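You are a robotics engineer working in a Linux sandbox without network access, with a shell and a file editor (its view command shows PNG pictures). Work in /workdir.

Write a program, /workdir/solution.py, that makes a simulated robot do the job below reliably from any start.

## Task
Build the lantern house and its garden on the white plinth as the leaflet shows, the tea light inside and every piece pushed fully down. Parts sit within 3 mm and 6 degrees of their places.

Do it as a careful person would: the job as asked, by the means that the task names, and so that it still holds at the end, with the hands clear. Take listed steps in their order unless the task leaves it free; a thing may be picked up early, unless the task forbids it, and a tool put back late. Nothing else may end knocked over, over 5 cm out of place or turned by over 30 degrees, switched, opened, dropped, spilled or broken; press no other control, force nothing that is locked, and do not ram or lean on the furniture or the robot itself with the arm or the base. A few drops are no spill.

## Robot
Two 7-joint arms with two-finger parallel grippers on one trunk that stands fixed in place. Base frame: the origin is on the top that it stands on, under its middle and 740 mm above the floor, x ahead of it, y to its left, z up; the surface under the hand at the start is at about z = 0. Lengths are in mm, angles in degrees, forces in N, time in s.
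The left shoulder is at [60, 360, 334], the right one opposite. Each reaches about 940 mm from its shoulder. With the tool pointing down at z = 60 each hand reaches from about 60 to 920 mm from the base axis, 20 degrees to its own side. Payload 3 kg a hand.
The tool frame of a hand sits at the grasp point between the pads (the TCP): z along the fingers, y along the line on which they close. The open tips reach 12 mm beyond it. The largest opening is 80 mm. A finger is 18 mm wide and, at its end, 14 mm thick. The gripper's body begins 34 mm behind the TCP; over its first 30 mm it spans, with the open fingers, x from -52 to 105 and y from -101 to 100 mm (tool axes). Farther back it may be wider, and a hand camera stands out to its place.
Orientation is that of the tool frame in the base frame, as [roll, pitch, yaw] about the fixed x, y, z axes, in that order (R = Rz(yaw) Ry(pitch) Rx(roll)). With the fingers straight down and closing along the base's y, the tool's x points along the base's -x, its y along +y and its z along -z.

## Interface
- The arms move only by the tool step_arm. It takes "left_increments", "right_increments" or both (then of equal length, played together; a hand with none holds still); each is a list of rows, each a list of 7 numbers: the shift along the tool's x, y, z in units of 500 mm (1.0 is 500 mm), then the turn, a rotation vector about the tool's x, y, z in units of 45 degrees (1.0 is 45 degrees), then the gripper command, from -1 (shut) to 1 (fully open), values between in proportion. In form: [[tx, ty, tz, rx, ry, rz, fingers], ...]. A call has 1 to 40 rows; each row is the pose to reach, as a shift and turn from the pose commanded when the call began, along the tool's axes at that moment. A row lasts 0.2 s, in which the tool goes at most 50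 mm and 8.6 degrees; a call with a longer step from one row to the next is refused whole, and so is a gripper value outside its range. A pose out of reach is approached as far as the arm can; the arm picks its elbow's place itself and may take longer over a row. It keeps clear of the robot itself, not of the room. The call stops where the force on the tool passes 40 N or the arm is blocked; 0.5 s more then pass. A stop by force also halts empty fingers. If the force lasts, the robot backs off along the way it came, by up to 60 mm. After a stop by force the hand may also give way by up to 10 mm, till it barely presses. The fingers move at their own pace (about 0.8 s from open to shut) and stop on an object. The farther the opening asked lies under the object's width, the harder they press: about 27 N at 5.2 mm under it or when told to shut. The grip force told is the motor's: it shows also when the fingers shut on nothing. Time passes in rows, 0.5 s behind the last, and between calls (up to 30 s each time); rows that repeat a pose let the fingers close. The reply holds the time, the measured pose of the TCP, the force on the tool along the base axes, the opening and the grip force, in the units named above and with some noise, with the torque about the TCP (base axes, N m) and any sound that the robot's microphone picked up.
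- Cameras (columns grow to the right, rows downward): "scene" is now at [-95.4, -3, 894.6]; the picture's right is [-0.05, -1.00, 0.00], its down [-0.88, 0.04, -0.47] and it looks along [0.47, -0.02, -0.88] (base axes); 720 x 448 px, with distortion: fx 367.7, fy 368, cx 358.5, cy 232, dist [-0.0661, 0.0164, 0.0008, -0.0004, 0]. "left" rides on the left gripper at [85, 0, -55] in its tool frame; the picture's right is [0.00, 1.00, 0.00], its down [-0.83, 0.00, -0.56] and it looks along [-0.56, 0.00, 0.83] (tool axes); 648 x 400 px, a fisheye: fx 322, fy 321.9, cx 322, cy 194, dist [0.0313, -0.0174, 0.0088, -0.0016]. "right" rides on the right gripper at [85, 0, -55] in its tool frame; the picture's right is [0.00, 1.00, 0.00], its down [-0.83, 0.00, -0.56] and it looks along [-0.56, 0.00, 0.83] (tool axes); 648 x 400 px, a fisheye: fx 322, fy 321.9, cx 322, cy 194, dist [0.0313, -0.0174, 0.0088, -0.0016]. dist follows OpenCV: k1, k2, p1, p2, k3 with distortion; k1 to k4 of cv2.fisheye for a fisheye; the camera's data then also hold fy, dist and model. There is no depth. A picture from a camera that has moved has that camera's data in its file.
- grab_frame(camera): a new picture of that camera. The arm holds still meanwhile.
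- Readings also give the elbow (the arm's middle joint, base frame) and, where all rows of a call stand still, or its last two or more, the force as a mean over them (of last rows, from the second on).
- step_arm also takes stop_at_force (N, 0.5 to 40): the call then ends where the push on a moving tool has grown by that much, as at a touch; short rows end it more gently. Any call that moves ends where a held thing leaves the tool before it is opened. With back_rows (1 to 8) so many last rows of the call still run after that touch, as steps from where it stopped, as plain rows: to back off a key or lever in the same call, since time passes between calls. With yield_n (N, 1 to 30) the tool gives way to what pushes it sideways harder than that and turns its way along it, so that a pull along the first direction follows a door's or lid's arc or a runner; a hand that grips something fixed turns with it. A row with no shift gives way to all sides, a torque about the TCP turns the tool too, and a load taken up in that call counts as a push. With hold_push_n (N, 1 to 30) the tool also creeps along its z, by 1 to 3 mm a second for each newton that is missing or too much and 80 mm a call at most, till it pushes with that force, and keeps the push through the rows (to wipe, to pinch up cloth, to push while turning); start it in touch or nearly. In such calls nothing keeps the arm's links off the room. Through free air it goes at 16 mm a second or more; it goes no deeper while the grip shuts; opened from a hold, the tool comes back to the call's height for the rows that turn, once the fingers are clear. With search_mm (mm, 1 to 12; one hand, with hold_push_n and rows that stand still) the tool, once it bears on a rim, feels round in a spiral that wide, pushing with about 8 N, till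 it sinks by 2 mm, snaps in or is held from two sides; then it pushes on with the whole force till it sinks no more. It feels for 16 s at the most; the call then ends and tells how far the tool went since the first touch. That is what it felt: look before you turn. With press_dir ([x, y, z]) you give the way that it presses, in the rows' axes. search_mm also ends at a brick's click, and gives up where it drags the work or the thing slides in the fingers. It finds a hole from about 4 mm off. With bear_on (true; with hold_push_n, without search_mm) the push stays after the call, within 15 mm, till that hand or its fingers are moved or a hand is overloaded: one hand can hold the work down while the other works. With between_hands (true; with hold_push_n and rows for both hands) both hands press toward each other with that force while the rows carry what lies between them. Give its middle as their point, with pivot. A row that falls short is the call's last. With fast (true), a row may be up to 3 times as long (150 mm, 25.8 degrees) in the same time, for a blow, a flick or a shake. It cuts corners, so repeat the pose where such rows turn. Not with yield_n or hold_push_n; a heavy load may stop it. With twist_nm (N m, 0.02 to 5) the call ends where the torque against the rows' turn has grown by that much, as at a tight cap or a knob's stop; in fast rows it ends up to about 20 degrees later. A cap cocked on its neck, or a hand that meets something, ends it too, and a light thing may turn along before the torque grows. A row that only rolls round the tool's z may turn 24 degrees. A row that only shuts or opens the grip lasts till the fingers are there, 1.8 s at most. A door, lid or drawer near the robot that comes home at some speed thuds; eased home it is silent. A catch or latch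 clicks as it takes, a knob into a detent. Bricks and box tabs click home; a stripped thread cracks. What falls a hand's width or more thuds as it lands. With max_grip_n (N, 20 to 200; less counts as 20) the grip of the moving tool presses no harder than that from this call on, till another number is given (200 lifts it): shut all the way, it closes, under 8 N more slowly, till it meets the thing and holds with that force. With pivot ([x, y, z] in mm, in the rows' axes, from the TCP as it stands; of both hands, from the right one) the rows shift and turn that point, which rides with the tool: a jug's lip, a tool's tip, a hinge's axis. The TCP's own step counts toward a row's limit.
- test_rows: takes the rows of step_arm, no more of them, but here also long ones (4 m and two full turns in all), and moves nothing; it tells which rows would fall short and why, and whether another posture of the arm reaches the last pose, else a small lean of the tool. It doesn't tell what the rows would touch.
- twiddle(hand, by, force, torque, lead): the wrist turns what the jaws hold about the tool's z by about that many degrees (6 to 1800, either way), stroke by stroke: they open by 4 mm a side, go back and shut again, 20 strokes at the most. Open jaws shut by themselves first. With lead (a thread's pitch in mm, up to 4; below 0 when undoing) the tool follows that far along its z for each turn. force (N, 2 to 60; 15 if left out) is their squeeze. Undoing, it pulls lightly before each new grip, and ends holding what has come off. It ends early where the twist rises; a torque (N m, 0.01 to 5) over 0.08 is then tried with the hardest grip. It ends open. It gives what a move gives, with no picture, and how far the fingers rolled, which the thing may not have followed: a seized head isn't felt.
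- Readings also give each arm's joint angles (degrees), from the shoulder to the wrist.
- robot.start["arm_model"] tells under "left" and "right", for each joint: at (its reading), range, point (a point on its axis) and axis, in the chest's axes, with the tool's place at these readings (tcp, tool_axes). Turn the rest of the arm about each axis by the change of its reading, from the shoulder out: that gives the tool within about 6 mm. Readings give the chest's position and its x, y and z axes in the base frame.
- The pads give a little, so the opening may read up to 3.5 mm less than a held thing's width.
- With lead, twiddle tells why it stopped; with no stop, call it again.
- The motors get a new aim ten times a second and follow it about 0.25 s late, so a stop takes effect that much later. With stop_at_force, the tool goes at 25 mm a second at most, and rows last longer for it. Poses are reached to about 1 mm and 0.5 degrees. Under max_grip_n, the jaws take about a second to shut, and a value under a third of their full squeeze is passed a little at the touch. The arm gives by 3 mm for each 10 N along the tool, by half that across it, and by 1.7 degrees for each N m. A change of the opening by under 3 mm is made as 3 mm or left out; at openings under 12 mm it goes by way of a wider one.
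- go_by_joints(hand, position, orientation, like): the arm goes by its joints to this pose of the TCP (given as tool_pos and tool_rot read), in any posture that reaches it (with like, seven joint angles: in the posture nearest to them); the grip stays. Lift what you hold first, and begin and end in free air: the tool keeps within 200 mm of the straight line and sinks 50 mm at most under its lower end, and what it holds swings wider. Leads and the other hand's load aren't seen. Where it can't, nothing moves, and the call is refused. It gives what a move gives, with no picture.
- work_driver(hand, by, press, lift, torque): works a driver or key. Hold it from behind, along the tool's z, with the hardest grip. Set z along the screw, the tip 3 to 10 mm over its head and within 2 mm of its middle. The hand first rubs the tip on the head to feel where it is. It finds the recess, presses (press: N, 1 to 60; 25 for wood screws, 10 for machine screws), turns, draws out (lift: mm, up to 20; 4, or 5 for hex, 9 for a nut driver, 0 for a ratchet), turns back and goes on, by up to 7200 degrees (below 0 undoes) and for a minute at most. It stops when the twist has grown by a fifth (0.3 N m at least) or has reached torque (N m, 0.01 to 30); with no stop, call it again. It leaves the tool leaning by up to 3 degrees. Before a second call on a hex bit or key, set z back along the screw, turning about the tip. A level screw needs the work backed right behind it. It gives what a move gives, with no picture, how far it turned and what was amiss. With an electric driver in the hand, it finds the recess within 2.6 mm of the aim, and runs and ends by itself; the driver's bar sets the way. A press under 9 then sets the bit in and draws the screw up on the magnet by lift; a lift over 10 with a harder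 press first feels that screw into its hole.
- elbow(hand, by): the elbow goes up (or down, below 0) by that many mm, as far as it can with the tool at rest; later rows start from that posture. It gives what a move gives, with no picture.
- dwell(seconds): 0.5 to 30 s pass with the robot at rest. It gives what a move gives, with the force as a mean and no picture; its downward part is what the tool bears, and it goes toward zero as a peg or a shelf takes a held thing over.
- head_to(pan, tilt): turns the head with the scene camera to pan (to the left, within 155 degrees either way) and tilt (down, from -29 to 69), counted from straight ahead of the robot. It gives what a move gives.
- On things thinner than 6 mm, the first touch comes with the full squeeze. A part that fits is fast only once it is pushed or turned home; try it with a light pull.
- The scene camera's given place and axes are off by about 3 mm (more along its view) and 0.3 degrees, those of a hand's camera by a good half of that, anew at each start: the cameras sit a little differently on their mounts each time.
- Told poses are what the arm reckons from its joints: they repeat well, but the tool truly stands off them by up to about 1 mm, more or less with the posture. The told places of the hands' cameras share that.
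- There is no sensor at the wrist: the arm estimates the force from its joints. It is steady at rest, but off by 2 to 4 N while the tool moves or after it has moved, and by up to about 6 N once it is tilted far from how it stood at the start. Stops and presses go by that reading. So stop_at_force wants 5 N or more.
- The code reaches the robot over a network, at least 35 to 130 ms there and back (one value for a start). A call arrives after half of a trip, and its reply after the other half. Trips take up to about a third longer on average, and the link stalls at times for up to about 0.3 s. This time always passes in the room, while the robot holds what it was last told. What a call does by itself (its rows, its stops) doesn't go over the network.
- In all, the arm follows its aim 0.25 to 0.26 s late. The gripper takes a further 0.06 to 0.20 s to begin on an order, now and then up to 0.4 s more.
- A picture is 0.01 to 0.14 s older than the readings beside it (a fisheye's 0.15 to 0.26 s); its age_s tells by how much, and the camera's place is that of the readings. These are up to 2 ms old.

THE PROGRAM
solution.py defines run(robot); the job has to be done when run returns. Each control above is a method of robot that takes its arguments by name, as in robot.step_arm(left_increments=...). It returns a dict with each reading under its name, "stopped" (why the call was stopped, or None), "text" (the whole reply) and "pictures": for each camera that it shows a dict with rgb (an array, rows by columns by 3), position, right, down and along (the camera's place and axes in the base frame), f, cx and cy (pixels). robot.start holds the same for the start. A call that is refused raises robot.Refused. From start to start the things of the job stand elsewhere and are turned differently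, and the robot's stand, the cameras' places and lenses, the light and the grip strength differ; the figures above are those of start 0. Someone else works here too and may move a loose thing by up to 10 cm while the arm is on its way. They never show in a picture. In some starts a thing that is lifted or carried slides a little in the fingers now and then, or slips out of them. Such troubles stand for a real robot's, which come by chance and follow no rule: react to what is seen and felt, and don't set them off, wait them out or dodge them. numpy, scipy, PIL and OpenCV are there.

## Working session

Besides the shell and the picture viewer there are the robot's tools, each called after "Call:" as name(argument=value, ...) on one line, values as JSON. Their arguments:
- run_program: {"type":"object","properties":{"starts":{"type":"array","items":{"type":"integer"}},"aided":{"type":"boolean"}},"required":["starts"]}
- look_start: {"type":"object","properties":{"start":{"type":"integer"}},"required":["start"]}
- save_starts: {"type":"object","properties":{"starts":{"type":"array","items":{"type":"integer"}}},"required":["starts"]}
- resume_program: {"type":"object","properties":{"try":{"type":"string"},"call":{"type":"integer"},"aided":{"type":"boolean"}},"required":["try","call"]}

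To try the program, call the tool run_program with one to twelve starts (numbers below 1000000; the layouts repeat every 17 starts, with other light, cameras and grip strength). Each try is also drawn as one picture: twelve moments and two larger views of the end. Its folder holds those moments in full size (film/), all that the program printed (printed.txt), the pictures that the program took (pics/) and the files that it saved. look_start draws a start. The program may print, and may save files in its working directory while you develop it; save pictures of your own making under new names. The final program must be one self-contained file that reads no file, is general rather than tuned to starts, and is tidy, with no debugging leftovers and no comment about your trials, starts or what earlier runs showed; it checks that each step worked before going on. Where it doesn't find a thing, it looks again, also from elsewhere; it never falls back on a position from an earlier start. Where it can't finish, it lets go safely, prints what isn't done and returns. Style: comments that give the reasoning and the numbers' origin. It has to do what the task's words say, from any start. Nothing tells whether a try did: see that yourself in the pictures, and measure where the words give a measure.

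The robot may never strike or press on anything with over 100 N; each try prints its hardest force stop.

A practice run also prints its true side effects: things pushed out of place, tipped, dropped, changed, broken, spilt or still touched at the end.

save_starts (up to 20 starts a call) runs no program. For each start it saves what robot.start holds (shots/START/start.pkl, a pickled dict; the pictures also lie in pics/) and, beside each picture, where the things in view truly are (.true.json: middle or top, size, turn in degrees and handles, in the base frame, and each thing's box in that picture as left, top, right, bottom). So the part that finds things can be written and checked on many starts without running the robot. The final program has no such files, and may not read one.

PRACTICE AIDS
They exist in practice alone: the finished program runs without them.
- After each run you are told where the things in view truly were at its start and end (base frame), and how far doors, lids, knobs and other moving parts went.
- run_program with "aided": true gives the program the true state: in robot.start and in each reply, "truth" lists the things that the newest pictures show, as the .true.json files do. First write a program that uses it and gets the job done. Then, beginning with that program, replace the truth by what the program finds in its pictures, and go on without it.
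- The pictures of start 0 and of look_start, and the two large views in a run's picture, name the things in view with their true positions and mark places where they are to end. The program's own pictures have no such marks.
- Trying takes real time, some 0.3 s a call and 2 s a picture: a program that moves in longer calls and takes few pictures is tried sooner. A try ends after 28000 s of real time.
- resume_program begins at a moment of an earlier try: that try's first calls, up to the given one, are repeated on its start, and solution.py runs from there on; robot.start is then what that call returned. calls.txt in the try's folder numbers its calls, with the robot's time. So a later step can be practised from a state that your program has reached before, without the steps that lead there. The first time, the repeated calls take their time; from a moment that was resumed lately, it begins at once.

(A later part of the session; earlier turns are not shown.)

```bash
                views = self.views_round(arm, part, 2, (200, 250, 300), (44, 56, 68))
            else:
                views = self.views_round(arm, part, 1, (200, 250, 300), (50, 62), lambda toward: -3 * abs(toward @ normal))
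            if views:
                if part.base is not None:
                    room.locate(part.base, views, anywhere=False)
                if room.locate(part, views, anywhere=part.base is None):
                    return views
                break
        if part.base is None or self.stayed(part.base):
            part.base = part.pose = None
        raise Trouble(f"the {part.name} is not where it was")

    def stayed(self, base):
        before = base.pose
        self.refresh()
        return apart(before, base.pose)[0] < 3

    def measure_hold(self, arm, views, trusted, also=()):
        """Finds how the part lies in the fingers now, since it may have slid. Other things are fitted along."""
        part, results = arm.load, []
        backdrops = self.room.backdrops(views, [part, *also])
        patches, behind = Patches([(part.shape, np.eye(4))], 450), [backdrop.with_things(also) for backdrop in backdrops]
        for spread in (0, 1, 2.5):
            part.pose = arm.tool @ arm.hold
            if spread:
                part.pose = climb(patches, behind, part.pose, arm.tool, np.multiply(spread, (3, 0, 3, 0, 6, 0)))
            loose = {part: (arm.tool, IN_HAND), **{thing: (thing.pose, ON_TABLE) for thing in also}}
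            results.append((fit(backdrops, loose, trusted)[part], part.pose))
            if results[-1][0].edges > 0.8:
                break
        verdict, part.pose = max(results, key=lambda result: result[0].merit)
        self.verdict = verdict  # DEV
        if not verdict.good:
            raise Trouble(f"the {part.name} is not to be made out in the fingers")
        arm.hold = inverse(arm.tool) @ part.pose


# ---------------------------------------------------------------------------
# The job
# ---------------------------------------------------------------------------

class Job:
    def __init__(self, robot):
        self.robot, self.room = robot, Room()
        left, right = self.arms = [Arm(robot, name, self.room) for name in ("left", "right")]
        left.other, right.other = right, left
        self.eyes = Eyes(robot, self.room, self.arms)

    def open_steps(self):
        seated = self.room.riders(self.room.plinth)
        return [(kind, seat) for kind, seat in STEPS if not any(part.place is seat for part in seated)]

    def persist(self, action, tries):
        for remaining in reversed(range(tries)):
            try:
                return action()
            except (Trouble, self.robot.Refused) as trouble:
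                if not remaining:
                    raise
                print(f"Trying again, as {trouble}.")

    def build(self):
        self.persist(self.eyes.survey, 3)
        while self.open_steps():
            self.persist(lambda: self.step(*self.open_steps()[0]), 8)
        for arm in self.arms:
            arm.park()

    def step(self, kind, seat):
        """Brings a part of this kind into its seat, from whatever state the last try has left."""
        for arm in self.arms:
            if arm.load is not None and not arm.grips():
                arm.forget_load().pose = None
        self.eyes.refresh()
        arm = next((arm for arm in self.arms if arm.load is not None), None) or self.pick(kind, seat)
        way = way_to_seat(arm, arm.load, arm.hold, arm.width, seat)
        if way.cost > 15 or lean(arm.hold @ DOWN) > 42:
            arm = self.pass_on(arm, seat)
            way = way_to_seat(arm, arm.load, arm.hold, arm.width, seat)
        self.put_in(way, seat)

    def pick(self, kind, seat):
        parts = [part for part in self.room.known() if part.kind is kind and part.base is not self.room.plinth]
        # One that has left its holder comes first, as it may lie in the way.
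        for part in sorted(parts, key=lambda part: part.base is not None):
            views = self.eyes.examine(part)
            way = plan_pick(self.arms, part, seat)
            if way.cost < np.inf:
                break
        else:
            raise Trouble(f"no {kind.name} can be reached")
        arm, planned = way.arm, part.pose
        arm.other.park()
        self.approach(way)
        # Someone may have moved it while the arm was on its way.
        last = self.eyes.look(arm.name)
        self.room.locate(part, views + last, anywhere=False)
        verdict = judge(part, self.room.backdrops(last, [part]))
        self.last = verdict  # DEV
        if verdict.edges < 0.35 or kind.apart(planned, part.pose)[0] > 5:
            raise Trouble(f"the {part.name} has moved")
        self.take(way, part)
        arm.line(raised(arm.tool, 20), 5)
        arm.rise()
        arm.check_grip()
        return arm

    def approach(self, way):
        """Goes to a way's last pose but one."""
        if way.cost == np.inf:
            raise Trouble("there is no free way for the hand")
        if way.opening:
            way.arm.fingers(way.opening)
        way.arm.travel(way.posture)
        way.arm.move(way.goals[-2], 15)

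    def take(self, way, part):
        arm, goal = way.arm, part.pose @ inverse(way.hold)
        start = arm.tool
        arm.move(goal @ pose(z=-35), 15)
        arm.line(goal, 5, stop_at_force=8)
        miss = between(goal, arm.tool)
        if norm(miss[:3]) > 3:
            arm.line(start, 10)
            raise Trouble(f"the fingers met something on their way to the {part.name}")
        arm.fingers(0)
        part.base, arm.grip_width = None, way.width
        if not arm.grips():
            arm.fingers(way.opening)
            arm.line(start, 10)
            raise Trouble(f"the fingers missed the {part.name}")
        # Closing centres the part and squares it to the pads.
        arm.load, arm.hold, part.held = part, twist(-miss * [1, 0, 1, 0, 1, 0]) @ way.hold, True

    def pass_on(self, giver, seat):
        """Hands the part to the other arm, which takes it so that it fits its seat."""
        part, taker = giver.load, giver.other
        given, taken = ways_to_pass(giver, part, giver.hold, giver.width, seat)
        if taken.cost == np.inf:
            self.set_down(giver)
            raise Trouble(f"the {part.name} lay badly in the fingers")
        giver.travel(given.posture)
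        giver.check_grip()
        self.approach(taken)
        views = self.eyes.look(taker.name, giver.name)
        try:
            giver.check_grip()
            self.eyes.measure_hold(giver, views, views[0])
            self.take(taken, part)
        except Trouble:
            taker.line(taken.goals[0], 15)
            raise
        giver.load = None
        giver.fingers(giver.width + LET_GO)
        giver.move(giver.tool @ pose(z=-STANDOFF), 10)
        taker.line(taker.tool @ pose(z=-STANDOFF), 15)
        giver.travel(giver.parked)
        taker.check_grip()
        return taker

    def put_in(self, way, seat):
        self.approach(way)
        arm, plinth = way.arm, self.room.plinth
        part, arm.hold = arm.load, way.hold
        arm.check_grip()
        # The hand's own camera sees a plate only edge on, so the other hand's watches it from the side.
        with arm.supposing(claims=list(arm.chain.solve(way.goals[-1], arm.posture[None], 12)[0])):
            watched = self.eyes.aim(arm.other, apply(part.pose, part.shape.sparse), (250, 290, 340, 400), (28, 20, 38),
                                    lambda toward: -3 * min(abs(toward @ arm.tool[:3, 1]), 0.7), part)
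        cameras = [arm.name] + [arm.other.name] * watched
        for _ in range(3):
            views = self.eyes.look(*cameras)
            arm.check_grip()
            if not self.room.locate(plinth, views, anywhere=False):
                raise Trouble("the plinth has moved")
            self.eyes.measure_hold(arm, views, views[0], [plinth])
            self.room.carry_riders(plinth)
            goal = plinth.pose @ seat @ inverse(arm.hold)
            if apart(goal, way.goals[-1])[0] > 12 or apart(goal, way.goals[-1])[1] > 5:
                raise Trouble(f"the {part.name} has slid in the fingers")
            if self.insert(arm, goal, part.kind.entry):
                break
            arm.line(raised(arm.tool, way.goals[-2][2, 3] - arm.tool[2, 3]), 8)
        else:
            raise Trouble(f"the {part.name} does not go in")
        arm.forget_load()
        arm.fingers(arm.width + LET_GO)
        arm.line(raised(arm.tool, STANDOFF), 8)
        self.confirm(part, seat, self.eyes.look(*cameras))
        arm.other.park()

    def insert(self, arm, goal, entry):
        """Lowers the part and pushes it home; tells whether it went all the way down."""
        down = (-goal[2, :3]).tolist()

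        def height():
            return arm.tool[2, 3] - goal[2, 3]

        arm.move(raised(goal, entry + 15), 10)
        arm.move(raised(goal, entry + 3), 4)
        arm.line(goal, 4, stop_at_force=6)
        # The plinth slides from about 5 N on, so the part is pushed lightly till it is in.
        arm.follow([arm.tool] * 6, hold_push_n=5, press_dir=down)
        if height() > 2.5:
            arm.follow([arm.tool] * 3, hold_push_n=10, search_mm=3, press_dir=down)
        if height() > 2.5:
            return False
        arm.follow([arm.tool] * 8, hold_push_n=15, press_dir=down)
        home = height() < 1.5
        arm.line(raised(arm.tool, 0.5), 1)
        return home

    def confirm(self, part, seat, views):
        """Checks the freed part against its seat, with two thirds of the 3 mm and 6 degrees allowed."""
        plinth = self.room.plinth
        self.room.locate(plinth, views, anywhere=False)
        part.pose = plinth.pose @ seat
        verdict = fit(self.room.backdrops(views, [part, plinth]),
                      {part: (pose(*part.centre), AT_REST), plinth: (plinth.pose, ON_TABLE)}, views[0])[part]
        self.room.carry_riders(plinth)
        distance, angle = part.kind.apart(part.pose, plinth.pose @ seat)
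        self.last = verdict, between(plinth.pose @ seat, part.pose)  # DEV
        if not verdict.good or distance > 2 or angle > 4:
            raise Trouble(f"the {part.name} does not sit in its place")
        part.base, part.place = plinth, seat
        self.room.carry_riders(plinth)

    def set_down(self, arm):
        """Lays the part on the nearest free spot of the table and lets go of it."""
        spots = GROUND[::10, ::10].reshape(-1, 3)
        spots = spots[np.all([self.room.on_table(spots + [x, y, 0]) for x, y in oblong(0, 0, 240, 240)], 0)]
        room = np.minimum(cKDTree(self.room.points()).query(spots)[0], 80)
        low = (apply(arm.tool, arm.outline()) - arm.tool[:3, 3])[:, 2].min()
        for place in spots[np.argsort(norm(spots - arm.tool[:3, 3], axis=1) - 20 * room)][:30]:
            goal = pose(*place - arm.tool[:3, 3] - [0, 0, low]) @ arm.tool
            cost, posture = arm.best_posture(arm.way_in([raised(goal, HOVER), goal]))
            if cost < np.inf:
                arm.travel(posture)
                arm.line(raised(goal, -5), 5, stop_at_force=6)
                arm.forget_load().pose = None
                arm.fingers(arm.width + 30)
                return arm.line(raised(arm.tool, STANDOFF), 8)
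        raise Trouble("there is no room to lay the part down")

    def stand_back(self):
        """Lets go of whatever is held and takes the hands clear."""
        for arm in sorted(self.arms, key=lambda arm: arm.load is not None):
            with contextlib.suppress(Trouble, self.robot.Refused):
                if arm.load is not None and arm.grips():
                    arm.rise()
                    self.set_down(arm)
                arm.park()


def run(robot):
    job = Job(robot)
    try:
        job.build()
        print("The lantern house and its garden are built.")
    except (Trouble, robot.Refused) as trouble:
        job.stand_back()
        print(f"Stopped, as {trouble}. Not done: {', '.join(kind.name for kind, _ in job.open_steps())}.")
E
PYTHONPATH=dev python3 - <<'E'
from sub import *
sub('d_motion.py',('''    # Planned moves
''','''    def grips(self):
        """Whether the opening fits the held part: the pads give by up to 3.5 mm, and shut they read 0."""
        return max(0.8, self.grip_width - 4.5) < self.width < self.grip_width + 4

    def check_grip(self):
        if not self.grips():
            raise Trouble(f"the {self.load.name} has slipped out of the fingers")

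    def forget_load(self):
        part, self.load = self.load, None
        part.held = False
        return part

    # Planned moves
'''),('''        self.claims = [] ''','''        self.grip_width = 0.0  # its width between the pads
        self.claims = [] '''))
E
cat > dev/x_log.py <<'E'


# ---- development logging (not part of the final program)
import sys, pickle, time, traceback, functools
np.set_printoptions(precision=1, suppress=True, linewidth=200)
def vs(v): return f'[s{v.seen:.2f} c{v.colour:.2f} g{v.gain:.2f} e{v.edges:.2f}]'
class Spy:
    def __init__(s, robot): s.r, s.n, s.start, s.Refused, s.truth = robot, 0, robot.start, robot.Refused, []
    def __getattr__(s, name):
        def f(**k):
            s.n += 1
            try: rep = getattr(s.r, name)(**k)
            except s.r.Refused as e: print(f'    #{s.n} REFUSED {name}: {e}'); raise
            if name == 'grab_frame':
                new = rep.get('truth') or []
                s.truth = new + [t for t in s.truth if t['name'] not in {x['name'] for x in new}]
            else:
                ex = [l[:150] for l in rep['text'].split('\n') if l and not l.startswith(('left', 'right', 'chest', 'head', 'time'))]
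                if ex and name != 'dwell' or any('sound' in l or 'heard' in l for l in ex): print(f'    #{s.n} {name}', ex)
            return rep
        return f
def terr(t, truth):
    c = [x for x in true_poses(truth or []) if x[0] is t.kind]
    if t.pose is None or not c: return ''
    mid = spot(t.pose, [96, 0, 133]) if t.kind is LEAFLET else t.centre
    k, T, tilt, cen = min(c, key=lambda x: norm(x[3] - mid))
    per = 360 / t.kind.turns; dy = (heading(t.pose) - heading(T) + per / 2) % per - per / 2
    return f'TRUE d {mid - cen} tilt {tilt}' + (f' dyaw {dy:.1f}' if tilt < 30 and per > 40 else '')
def where(t): return 'lost' if t.pose is None else f'{t.centre} yaw {heading(t.pose):.0f} lean {lean(t.pose):.0f}'
def state(job):
    things = job.room.bases + job.room.parts; ix = lambda t: None if t is None else things.index(t)
    return dict(things=[(t.pose, ix(t.base), t.place, t.held) for t in things], wall=job.room.wall, table=np.packbits(job.room.table), floor=job.room.floor,
                cams={k: (c.correction, c.doubt, c.gains) for k, c in job.eyes.cameras.items()},
                arms=[(ix(a.load), a.hold, a.grip_width, a.opening, a.mount) for a in job.arms], reply={k: v for k, v in job.arms[0].reply.items() if k not in ('pictures', 'truth')})
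def restore(job, s):
    things = job.room.bases + job.room.parts
    for t, (p, b, pl, h) in zip(things, s['things']):
        t.pose, t.base, t.place, t.held = p, None if b is None else things[b], pl, h
        if b == 0: t.place = min((st for _, st in STEPS), key=lambda st: np.abs(st - pl).max())
    job.room.wall, job.room.floor = s['wall'], s['floor']; job.room.table = np.unpackbits(s['table']).reshape(job.room.table.shape) > 0
    for k, v in s['cams'].items(): c = job.eyes.cameras[k]; c.correction, c.doubt, c.gains = v
    for a, (l, *v) in zip(job.arms, s['arms']): a.load = None if l is None else things[l]; a.hold, a.grip_width, a.opening, a.mount = v
def after(cls, name):
    def deco(g):
        f = getattr(cls, name) if cls else globals()[name]
        def w(*a, **k):
            t0 = time.process_time()
            try: r = f(*a, **k)
            except Trouble as e: g(e, time.process_time() - t0, *a, **k); raise
            g(r, time.process_time() - t0, *a, **k); return r
        setattr(cls, name, w) if cls else globals().__setitem__(name, w)
    return deco
J = []
def instrument(save=True):
    @after(Job, '__init__')
    def _(r, dt, s, robot): J[:] = [s]
    @after(View, '__init__')
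    def _(r, dt, s, cam, pic, robot):
        s.n = J[0].robot.n
        if save: pickle.dump(dict(name=cam.name, picture=pic, truth=J[0].robot.truth, state=state(J[0])), open(f'v{s.n:04d}.pkl', 'wb'))
    @after(Room, 'locate')
    def _(r, dt, s, t, views, anywhere):
        if not (t in s.bases and r and not anywhere and s.results[0][1].edges > .75):
            print(f'  locate{"*" * anywhere} {t.name} {[v.n for v in views]} {r}', vs(s.results[0][1]) if s.results else '', where(t), terr(t, J[0].robot.truth), np.array([x[0] for x in s.results[:3]]), f'{dt:.1f}s')
    @after(Eyes, 'calibrate')
    def _(r, dt, s, views): print('  calib', [between(np.eye(4), c.correction) * [1, 1, 1, 10, 10, 10] for c in s.cameras.values()], terr(s.room.plinth, J[0].robot.truth))
    @after(Eyes, 'aim')
    def _(r, dt, s, arm, *a, **k):
        if r is not True and r is not np.True_ or dt > 4: print('  aim', arm.name, r, f'{dt:.1f}s')
    f0 = Eyes.measure_hold
    def mh(s, arm, views, *a, **k):
        h = arm.hold
        try: f0(s, arm, views, *a, **k)
        finally: print(f'  hold {arm.load.name} {[v.n for v in views]}', vs(s.verdict), between(np.eye(4), inverse(arm.tool) @ arm.load.pose @ inverse(h)), 'w', arm.width, terr(arm.load, J[0].robot.truth))
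    Eyes.measure_hold = mh
    @after(None, 'plan_pick')
    def _(r, dt, arms, part, seat): print(f'  plan {r.cost:.1f}', r.arm and (r.arm.name, r.width, r.opening, round(lean(r.hold @ DOWN)), len(r.goals)), f'{dt:.1f}s')
    @after(Job, 'take')
    def _(r, dt, s, way, part): print(f'  #{s.robot.n} take w {way.arm.width}', vs(s.last) if isinstance(s.last, Verdict) else '')
    @after(Job, 'confirm')
    def _(r, dt, s, part, seat, views): print(f'  confirm {part.name} {[v.n for v in views]}', vs(s.last[0]), s.last[1], terr(part, s.robot.truth))
    f1, f2, f3 = Job.insert, Arm.follow, Job.step
    def ins(s, arm, goal, *a):
        arm.goal = goal; r = f1(s, arm, goal, *a); arm.goal = None; return r
    def fol(s, goals, **o):
        r = f2(s, goals, **o)
        if getattr(s, 'goal', None) is not None: print(f'      #{s.robot.n}', {k[:6]: v for k, v in o.items() if k != 'press_dir'}, between(s.goal, s.tool), 'f', s.force, 't', s.reply['time'])
        return r
    def stp(s, kind, seat):
        print(f'== #{s.robot.n} {kind.name} t={s.arms[0].reply["time"]} cpu={time.process_time():.0f}', flush=True)
        if save: pickle.dump(state(s), open(f's{s.robot.n:04d}.pkl', 'wb'))
        return f3(s, kind, seat)
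    Job.insert, Arm.follow, Job.step = ins, fol, stp
real_run = run
def run(robot):
    out = sys.stdout; sys.stdout = open('log.txt', 'w', buffering=1)
    instrument(); spy = Spy(robot)
    pickle.dump(robot.start, open('start.pkl', 'wb'))
    try: globals().get('experiment', real_run)(spy)
    except Exception: print(traceback.format_exc())
    sys.stdout = out
    lines = open('log.txt').read().split('\n')
    print('\n'.join([l for l in lines[:-2] if l.startswith('Trying')][:12] + lines[-2:]))
E
cat > dev/x_aided.py <<'E'

def experiment(robot):
    """Aided: upright loose parts are taken from the true state rather than from the pictures."""
    seen = Room.locate
    def locate(room, thing, views, anywhere):
        found = seen(room, thing, views, anywhere)
        true = [x for x in true_poses(robot.truth) if x[0] is thing.kind and x[2] < 2]
        if thing in room.parts and true and (thing.pose is not None or len(true) == 1):
            best = min(true, key=lambda x: 0 if thing.pose is None else norm(x[3] - thing.centre))[1]
            if not found or thing.kind.apart(best, thing.pose)[0] > 2 or thing.kind.apart(best, thing.pose)[1] > 4:
                print('  AID used for', thing.name)
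                thing.pose = best if thing.pose is None else min((best @ t for t in thing.kind.twins()), key=lambda p: apart(p, thing.pose)[1])
            return True
        return found
    Room.locate = locate
    real_run(robot)
E
cat > dev/mk.sh <<'E'
#!/bin/bash
cd /workdir; cat dev/a_head.py dev/b_kit.py dev/c_view.py dev/c_fit.py dev/c_room.py dev/d_motion.py dev/e_job.py dev/x_truth.py dev/x_log.py "$@" > solution.py; python3 -c "import solution" && wc -l solution.py
E
chmod +x dev/mk.sh; dev/mk.sh dev/x_aided.py; python3 -m pyflakes solution.py 2>&1 | head
```

```text
1906 solution.py
python3.13: No module named pyflakes
```

```bash
cd /workdir; ls; ls dev runs; wc -l dev/*.py solution.py; cat dev/mk.sh dev/o.sh
```

```text
dev
pics
runs
shots
solution.py
start0
dev:
a_head.py
b_kit.py
base0.py
c_fit.py
c_room.py
c_view.py
d_motion.py
e1.py
e2.py
e3.py
e4.py
e5.py
e6.py
e7.py
e7b.py
e8.py
e_job.py
mk.sh
o.sh
off.py
sub.py
t1.py
t_find.py
vis.py
x_aid.py
x_aided.py
x_log.py
x_truth.py

runs:
002_start0
003_start0
004_start16
005_start5
006_start5
007_start5
008_start5
009_start8
010_start8
011_start8
012_start8
013_start8
014_start8
015_start1
015_start10
015_start14
015_start15
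015_start16
015_start2
015_start4
015_start6
015_start7
015_start9
    87 dev/a_head.py
   263 dev/b_kit.py
    51 dev/base0.py
   206 dev/c_fit.py
   165 dev/c_room.py
   157 dev/c_view.py
   375 dev/d_motion.py
    10 dev/e1.py
    30 dev/e2.py
    35 dev/e3.py
    23 dev/e4.py
    62 dev/e5.py
    39 dev/e6.py
    12 dev/e7.py
     6 dev/e7b.py
    29 dev/e8.py
   520 dev/e_job.py
    59 dev/off.py
     8 dev/sub.py
     9 dev/t1.py
    14 dev/t_find.py
    45 dev/vis.py
    29 dev/x_aid.py
    16 dev/x_aided.py
   103 dev/x_log.py
    14 dev/x_truth.py
  1906 solution.py
  4273 total
#!/bin/bash
cd /workdir; cat dev/a_head.py dev/b_kit.py dev/c_view.py dev/c_fit.py dev/c_room.py dev/d_motion.py dev/e_job.py dev/x_truth.py dev/x_log.py "$@" > solution.py; python3 -c "import solution" && wc -l solution.py
#!/bin/bash
# run an offline script with the library in front
cd /workdir; f=/tmp/k$$.py; cat dev/a_head.py dev/b_kit.py dev/c_view.py dev/c_fit.py dev/c_room.py dev/d_motion.py $(ls dev/e_job.py 2>/dev/null) dev/off.py dev/x_truth.py $1 > $f; shift; OMP_NUM_THREADS=1 OPENBLAS_NUM_THREADS=1 python3 $f "$@"; rm $f
```

```bash
cd /workdir/dev; cat a_head.py b_kit.py
```

```text
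"""Builds the lantern house and its garden on the plinth, in the leaflet's order."""
import contextlib
import copy
import itertools
from dataclasses import dataclass

import cv2
import numpy as np
from scipy.spatial import cKDTree
from scipy.spatial.transform import Rotation


class Trouble(Exception):
    """A step did not work; the caller looks again and retries, or gives up."""


# ---------------------------------------------------------------------------
# Poses: 4 x 4 matrices, in mm and degrees
# ---------------------------------------------------------------------------

def pose(x=0.0, y=0.0, z=0.0, roll=0.0, pitch=0.0, yaw=0.0):
    result = np.eye(4)
    result[:3, :3] = Rotation.from_euler("xyz", [roll, pitch, yaw], degrees=True).as_matrix()
    result[:3, 3] = x, y, z
    return result


def frame(origin, z_axis, x_towards):
    """The pose at origin with this z axis and its x as near to x_towards as can be."""
    result = np.eye(4)
    result[:3, 2] = unit(z_axis)
    result[:3, 1] = unit(np.cross(z_axis, x_towards))
    result[:3, 0] = np.cross(result[:3, 1], result[:3, 2])
    result[:3, 3] = origin
    return result


def twist(step):
    """The pose for a shift and a rotation vector (six numbers), or a stack of such."""
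    step = np.array(step, float)
    result = np.tile(np.eye(4), step.shape[:-1] + (1, 1))
    result[..., :3, :3] = Rotation.from_rotvec(step[..., 3:], degrees=True).as_matrix()
    result[..., :3, 3] = step[..., :3]
    return result


def between(start, end):
    """The shift and rotation vector, in start's axes, that lead from start to end."""
    change = inverse(start) @ end
    return np.r_[change[:3, 3], Rotation.from_matrix(change[:3, :3]).as_rotvec(degrees=True)]


def apart(start, end):
    """Distance and angle between two poses."""
    step = between(start, end)
    return norm(step[:3]), norm(step[3:])


def apply(transform, points):
    """Transforms points (n x 3) by one pose or by a stack of poses."""
    return np.asarray(points) @ np.swapaxes(transform[..., :3, :3], -1, -2) + transform[..., None, :3, 3]


def spot(transform, point):
    return transform[:3, :3] @ point + transform[:3, 3]


def raised(transform, height):
    return pose(z=height) @ transform


def heading(transform):
    return np.degrees(np.arctan2(transform[1, 0], transform[0, 0]))


def lean(transform):
    """The angle between a pose's z axis and the vertical."""
    return np.degrees(np.arccos(np.clip(transform[2, 2], -1, 1)))


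def unit(vectors):
    return vectors / (norm(vectors, axis=-1, keepdims=True) + 1e-12)


inverse, norm = np.linalg.inv, np.linalg.norm
DOWN = pose(pitch=180)  # the tool with its fingers straight down
RANDOM = np.random.default_rng(0)


# ---------------------------------------------------------------------------
# The kit: shapes, grips and seats. All sizes are measured in hand-camera
# pictures, rectified onto the part's plane. A part's frame has its origin in
# the middle of its foot and z up; a plate's faces look along y.
# ---------------------------------------------------------------------------

# Each material's tint, log(red / green) and log(blue / green), and its grey level in shade and in full light.
# The first two, what is not modelled and the leaflet's print, are mostly grey but may show any colour.
COLOURS = {"unknown": (0, 0, 20, 255), "print": (0, 0, 120, 255),
           "table": (-0.14, 0.105, 55, 180), "white": (0, 0, 80, 255),
           "wood": (0.2, -0.35, 50, 200), "burnt": (0.2, -0.2, 5, 45), "brown": (0.32, -0.37, 25, 85),
           "red": (0.97, -0.06, 25, 85), "blue": (-0.35, 0.43, 25, 80), "yellow": (0.33, -0.85, 35, 150),
           "dark green": (-0.45, -0.4, 18, 55), "pale green": (-0.44, -0.64, 30, 90),
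           "brick": (0.58, -0.3, 30, 120), "scarlet": (0.9, -0.02, 35, 130), "black": (-0.02, 0.05, 8, 75)}
MATERIALS = list(COLOURS)


def prism(outline, low, high, material, rim=None, place=np.eye(4)):
    """Faces (material, corners) of an anticlockwise outline drawn out along z."""
    bottom, top = (apply(place, [(x, y, z) for x, y in outline]) for z in (low, high))
    sides = [(rim or material, np.array([bottom[i - 1], bottom[i], top[i], top[i - 1]])) for i in range(len(outline))]
    return [(material, top), (material, bottom[::-1])] + sides


def lathe(profile, place=np.eye(4)):
    """Faces of a turned body; each (radius, height, material) ends a band of that material."""
    faces, ring = [], np.array(circle(0, 0, 1.005, 20))
    for (r0, z0, _), (r1, z1, material) in zip(profile, profile[1:]):
        lower, upper = (apply(place, np.c_[ring * r, np.full(len(ring), z)]) for r, z in ((r0, z0), (r1, z1)))
        if r0 == 0 or r1 == 0:
            faces.append((material, upper[::-1] if r0 == 0 else lower))
        else:
            faces += [(material, np.array([lower[i - 1], lower[i], upper[i], upper[i - 1]])) for i in range(len(ring))]
    return faces


def circle(x, y, radius, count, first=0, last=360):
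    angles = np.radians(np.linspace(first, last, count, endpoint=last - first < 360))
    return list(zip(x + radius * np.cos(angles), y + radius * np.sin(angles)))


def oblong(x, y, length, width):
    return [(x + a * length / 2, y + b * width / 2) for a, b in ((-1, -1), (1, -1), (1, 1), (-1, 1))]


def mirrored(half):
    """A symmetric outline from its right half, given from the foot upward."""
    return half + [(-x, z) for x, z in half[::-1] if x]


def plate(half, material, tab=0, marks=()):
    """A 4 mm laser-cut plate: burnt rim, a bare 12 mm tab of this length and yellow marks."""
    faces = prism(mirrored(half), -2, 2, material, "burnt", pose(roll=90))
    if tab:
        faces += prism(oblong(0, 6, tab, 12), -2, 2, "wood", place=pose(roll=90))
    for mark in marks:
        faces += prism(mark, -2.2, 2.2, "yellow", place=pose(roll=90))[:2]
    return faces


class Shape:
    """Flat, coloured faces, with sample points on them and along their edges."""

    def __init__(self, faces, spacing=3.0):
        self.material = np.array([MATERIALS.index(material) for material, _ in faces])
        corners = [np.asarray(points, float) for _, points in faces]
        areas = np.array([np.cross(points, np.roll(points, -1, 0)).sum(0) / 2 for points in corners])
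        self.normal, self.anchor = unit(areas), np.array([points[0] for points in corners])
        self.corners = np.unique(np.vstack(corners).round(2), axis=0)
        self.centre = (self.corners.min(0) + self.corners.max(0)) / 2
        self.radius = norm(self.corners - self.centre, axis=1).max()
        # A fisheye bends straight lines, so outlines are drawn in pieces of 20 mm at most.
        self.outlines = [np.vstack([np.linspace(a, b, int(norm(b - a) / 20) + 1, endpoint=False)
                                    for a, b in zip(points, np.roll(points, -1, 0))]) for points in corners]
        self.sample_faces(corners, norm(areas, axis=1), spacing)
        self.sample_edges(corners)
        self.dense = thinned(np.vstack([self.corners, self.edge_point, self.point]), 3)
        self.sparse = thinned(self.dense, 12)

    def sample_faces(self, corners, areas, spacing):
        samples = []
        for face, points in enumerate(corners):
            plane = frame(points[0], self.normal[face], points[1] - points[0])
            flat = apply(inverse(plane), points)
            steps = [np.linspace(a, b, 2 * int((b - a) / spacing) + 3)[1::2] for a, b in zip(flat.min(0), flat.max(0))]
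            grid = np.stack(np.meshgrid(*steps), -1).reshape(-1, 3)
            grid = grid[within(flat, grid)]
            share = areas[face] / max(len(grid), 1)
            height = apply(inverse(plane), self.anchor)[:, 2]
            for mark in np.flatnonzero((self.normal @ self.normal[face] > 0.9999) & (height > 0.01) & (height < 0.5)):
                grid = grid[~within(apply(inverse(plane), corners[mark]), grid)]
            samples.append(np.c_[apply(plane, grid), np.tile([share, face], (len(grid), 1))])
        samples = np.vstack(samples)
        self.point, self.area, self.face = samples[:, :3], samples[:, 3], samples[:, 4].astype(int)

    def sample_edges(self, corners):
        sides = [(face, a, b) for face, points in enumerate(corners) for a, b in zip(points, np.roll(points, -1, 0))]
        owner = {(*a.round(2), *b.round(2)): face for face, a, b in sides}
        samples = []
        for face, a, b in sides:
            count = min(int(norm(b - a) / 2.5) + 1, 30)
            rest = [*unit(b - a), norm(b - a) / count, face, owner.get((*b.round(2), *a.round(2)), -1)]
            samples.append(np.c_[np.linspace(a, b, 2 * count + 1)[1::2], np.tile(rest, (count, 1))])
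        samples = np.vstack(samples)
        self.edge_point, self.edge_way, self.edge_length = samples[:, :3], samples[:, 3:6], samples[:, 6]
        self.edge_face, self.edge_neighbour = samples[:, 7:].astype(int).T


def within(outline, points):
    """Which points lie inside an outline, going by x and y."""
    a, b, x, y = outline, np.roll(outline, -1, 0), points[:, :1], points[:, 1:2]
    crossing = a[:, 0] + (y - a[:, 1]) * (b[:, 0] - a[:, 0]) / (b[:, 1] - a[:, 1] + 1e-12)
    return (((a[:, 1] > y) != (b[:, 1] > y)) & (crossing > x)).sum(1) % 2 == 1


def thinned(points, cell):
    """The first point in each cube of this size."""
    return points[np.sort(np.unique(np.round(points / cell), axis=0, return_index=True)[1])]


@dataclass
class Grip:
    tool: np.ndarray  # the tool's pose in the part's frame
    width: float      # of the part between the pads
    cost: float       # how much less it is liked than the best grip
    fits: bool        # whether the part can be set into its seat with it


def grips(height, width, tilts, cost=0.0, fits=True, x=0.0, yaw=0.0):
    """Grips at one point, with the tool tilted about its closing line (0: from above, 90: from +x)."""
    return [Grip(pose(yaw=yaw) @ pose(x, 0, height, pitch=tilt) @ DOWN, width, cost + fits * abs(tilt) / 8, fits)
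            for tilt in tilts]


def edge_grips(width, places, cost=0.0):
    """Grips across the rim of a plate that lies flat: (x, z, the closing line's angle to x)."""
    return [Grip(pose(x, 10.5, z, pitch=90 - angle) @ pose(roll=90), width, cost, False) for x, z, angle in places]


@dataclass
class Kind:
    name: str
    shape: Shape
    turns: int = 1          # it looks the same after 1 / turns of a turn about z
    telltales: tuple = ()   # the materials by which it is sought
    rests: tuple = ((0, 0),)  # (roll, pitch) of the ways it can lie
    entry: float = 0.0      # how far it sinks from the first possible touch to its seat
    grips: tuple = ()

    def twins(self):
        return [pose(yaw=360 * i / self.turns) for i in range(self.turns)]

    def apart(self, first, second):
        """Distance between the middles and angle between two poses, not counting turns that change nothing."""
        distance = norm(spot(first, self.shape.centre) - spot(second, self.shape.centre))
        if self.turns > 2:
            return distance, lean(inverse(first) @ second)
        return distance, min(apart(first @ twin, second)[1] for twin in self.twins())


LEANS = (0, 15, -15, 30, -30)
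FLAT = ((0, 0), (90, 0))


def gable(name, colour, marks):
    outline = [(50, 12), (50, 66), (43.5, 70), (42.25, 66), (42.25, 40), (37.75, 40), (37.75, 72), (36, 80), (34, 83),
               (0, 108)]
    return Kind(name, Shape(plate(outline, colour, 40, marks)), 2, (colour,), FLAT, 12,
                grips(88, 4, LEANS) + grips(28, 4, (90,), 1, False, 32) + edge_grips(40, [(0, 1.5, 0)]))


def fir_outline(foot):
    return [(x, z + foot) for x, z in ((14, 0), (14, 8), (28, 8), (15.4, 28), (22, 28), (11, 48), (15.7, 48))]


def board(name, places, block=()):
    """A parts board. A holder is 12 mm high and reaches 6 mm beyond the foot that stands in it."""
    faces = prism(oblong(0, 0, 300, 260), 0, 8, "wood")
    for outline in [oblong(x, y, 16.4, foot + 12.4) for _, x, y, foot in places] + list(block):
        faces += prism(outline, 8, 20, "brown")
    return Kind(name, Shape(faces, 6), telltales=("wood",))


STAR = [(r * np.sin(a), 84 + r * np.cos(a)) for r, a in zip([7, 3] * 5, np.radians(np.arange(0, -360, -36)))]
DOOR = gable("door gable", "red", [[(-12, 16), (12, 16)] + circle(0, 45, 12, 9, 0, 180), STAR])
WINDOW = gable("window gable", "blue", [oblong(x, z, 12, 12) for x in (-7, 7) for z in (41, 55)])
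WALL = Kind("side wall", Shape(plate(
    [(32.3, 0), (33.8, 5), (33.8, 28), (38.2, 28), (38.2, 5), (39.7, 0), (46, 0), (46, 56)], "wood",
    marks=[oblong(x, z, 9, 9) for x in (-20.5, -9.5, 9.5, 20.5) for z in (25.8, 36.8)])),
    2, ("yellow",), FLAT, 68,
    grips(52, 4, LEANS) + grips(40, 4, (90,), 1, False, 36) + edge_grips(56, [(0, 28, 90), (20, 28, 90)]))
DARK_FIR = Kind("dark fir half", Shape(plate(
    fir_outline(12) + [(6.9, 78), (3.3, 78), (2.25, 74), (2.25, 46)], "dark green", 20)),
    2, ("dark green",), FLAT, 12,
    grips(56, 4, LEANS) + grips(26, 4, (90,), 1, False, 10) + edge_grips(28, [(0, 9, 0)]) + edge_grips(56, [(0, 22, 0)], 2))
PALE_FIR = Kind("pale fir half", Shape(plate(
    [(2.25, 34), (2.25, 4), (3.3, 0)] + fir_outline(0) + [(0, 80)], "pale green")),
    2, ("pale green",), FLAT, 66,
    grips(80, 4, (0,)) + grips(82, 4, LEANS[1:]) + grips(45, 4, (0, 45, 90), 1, False) + edge_grips(28, [(0, -2.5, 0)])
    + edge_grips(56, [(0, 10, 0)], 2))
FENCE = Kind("picket fence", Shape(plate(
    [(29, 12)] + [(x + dx, z) for x in (25.2, 12.6, 0)
                  for dx, z in ((3.8, 32), (3.8, 35.5), (0, 40), (-3.8, 35.5), (-3.8, 32))][1:-2], "brown", 30)),
    2, ("brown",), FLAT, 12,
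    grips(38, 4, LEANS) + grips(26, 4, (90,), 1, False, 22) + edge_grips(58, [(0, 18, 0)]) + edge_grips(30, [(0, 1.5, 0)], 1))
# The roof's ridge runs along x; its two 3 mm slopes fall at 36.4 degrees.
ROOF = Kind("roof", Shape(
    prism(mirrored([(0, 43), (58.2, 0), (60, 2.4), (0, 46.7)]), -54, 54, "white", place=pose(roll=90, yaw=90))
    + plate([(54, 46), (54, 65), (12, 65), (12, 58)], "red")),
    2, ("red", "white"), ((0, 0), (133, 0), (0, 90)), 30,
    grips(62, 4, (0,)) + grips(64, 4, LEANS[1:]) + grips(58, 4, (70,), 1, False, 44)
    + [Grip(frame([0, 52, 6.5], np.array([0, -0.805, 0.593]), [1, 0, 0]), 3, 0, False),
       Grip(frame([46, 34, 19.8], np.array([-1, 0, 0]), [0, 0.805, -0.593]), 3, 0, False)])
# The chimney's slot runs along x, like the ridge that it straddles.
CHIMNEY = Kind("chimney", Shape(
    prism(mirrored([(2.2, 17), (2.2, 6), (9.5, 0), (11, 0), (11, 39.5)]), -11, 11, "brick", place=pose(roll=90, yaw=90))
    + prism(oblong(0, 0, 25, 25), 39.5, 44, "white"), 2),
    2, ("brick",), ((0, 0), (88, 0), (0, 88), (180, 0)), 24,
    grips(40, 25, LEANS) + grips(40, 25, LEANS, 0.5, yaw=90)
    + [grip for x in (5, 10) for yaw in (0, 90) for grip in grips(12, 22, (90, 115, 180), x / 5, False, x, yaw)])
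SNOWMAN = Kind("snowman", Shape(lathe(
    [(0, 0, ""), (3, 0, "wood"), (3, 10, "wood"), (8, 10, "white"), (13, 17, "white"), (13, 29, "white"),
     (9.5, 35.5, "white"), (10.3, 35.6, "scarlet"), (10.3, 39, "scarlet"), (8.5, 39.1, "scarlet"), (10, 43, "white"),
     (10, 50, "white"), (8, 54, "white"), (10.5, 54, "black"), (10.5, 56.5, "black"), (6.3, 56.5, "black"),
     (6.3, 68, "black"), (0, 68, "black")]), 2.5),
    12, ("scarlet", "white", "black"), ((0, 0), (94, 0)), 10,
    grips(70, 12.6, (0,)) + grips(72, 12.6, LEANS[1:]) + [grip for x in (4, 8) for grip in grips(22, 26, (90, 115, 65), x / 4, False, x)])
TEA_LIGHT = Kind("tea light", Shape(lathe(
    [(0, 0, ""), (19, 0, "white"), (19, 18, "white"), (3.5, 18, "white"), (4.5, 24, "yellow"), (3.5, 30, "yellow"),
     (0.7, 38, "yellow"), (0, 38, "yellow")]), 2.5),
    12, ("white", "yellow"), ((0, 0), (90, 0), (133, 0)), 4,
    grips(18, 38, (0,)) + grips(21, 38, LEANS[1:]) + grips(34, 9, LEANS, 5) + grips(7, 38, (90, 135, 180), 0, False))
PLINTH = Kind("plinth", Shape(
    prism([point for x, y, first in ((126, -71, -90), (126, 71, 0), (-126, 71, 90), (-126, -71, 180))
           for point in circle(x, y, 14, 5, first, first + 90)], 0, 18, "white", "burnt")
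    + [prism(hole, 18, 18.05, "burnt")[0] for hole in [circle(105, -35, 3.2, 10)] + [
        oblong(x, y, length, 4.4) for x, y, length in (
            (0, -14, 40.5), (0, 58, 40.5), (102, 40, 20.5), (-102, 40, 20.5), (48, -68, 30.5), (-48, -68, 30.5))]]
    + lathe([(23.6, 18, ""), (23.6, 22, "wood"), (19.6, 22, "wood"), (19.6, 18, "wood")], pose(y=22)), 5),
    telltales=("white",))
# The leaflet, an A3 sheet, leans back from its foot line, which runs along y.
LEAFLET = Kind("leaflet", Shape(prism(oblong(148.5, 0, 297, 420), -3, 0, "print", place=pose(z=8, pitch=-60)), 12),
               telltales=("print",))

# What stands in each board's holders at first: (kind, x, y, length of its foot).
LEFT_HOLDERS = [(WALL, -70, -55, 92), (WALL, -5, -55, 92), (DOOR, 60, -55, 40), (WINDOW, 125, -55, 40),
                (DARK_FIR, -5, 75, 20), (DARK_FIR, 60, 75, 20)]
RIGHT_HOLDERS = [(FENCE, -70, -75, 30), (FENCE, -10, -75, 30), (PALE_FIR, 60, -75, 28), (PALE_FIR, 120, -75, 28)]
BOARDS = [(board("house parts board", LEFT_HOLDERS), LEFT_HOLDERS),
          (board("garden parts board", RIGHT_HOLDERS, [oblong(-75, 90, 24, 24)]), RIGHT_HOLDERS)]

# The leaflet's steps 2 to 10: each part with its seat in the plinth's frame.
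STEPS = [(TEA_LIGHT, pose(0, 22, 18)),
         (DOOR, pose(0, -14, 6)), (WINDOW, pose(0, 58, 6)),
         (WALL, pose(40, 22, 18, yaw=90)), (WALL, pose(-40, 22, 18, yaw=90)),
         (ROOF, pose(0, 22, 71, yaw=90)),
         (CHIMNEY, pose(0, 22, 112, yaw=90)),
         (DARK_FIR, pose(102, 40, 6)), (DARK_FIR, pose(-102, 40, 6)),
         (PALE_FIR, pose(102, 40, 18, yaw=90)), (PALE_FIR, pose(-102, 40, 18, yaw=90)),
         (FENCE, pose(48, -68, 6)), (FENCE, pose(-48, -68, 6)),
         (SNOWMAN, pose(105, -35, 8))]
```

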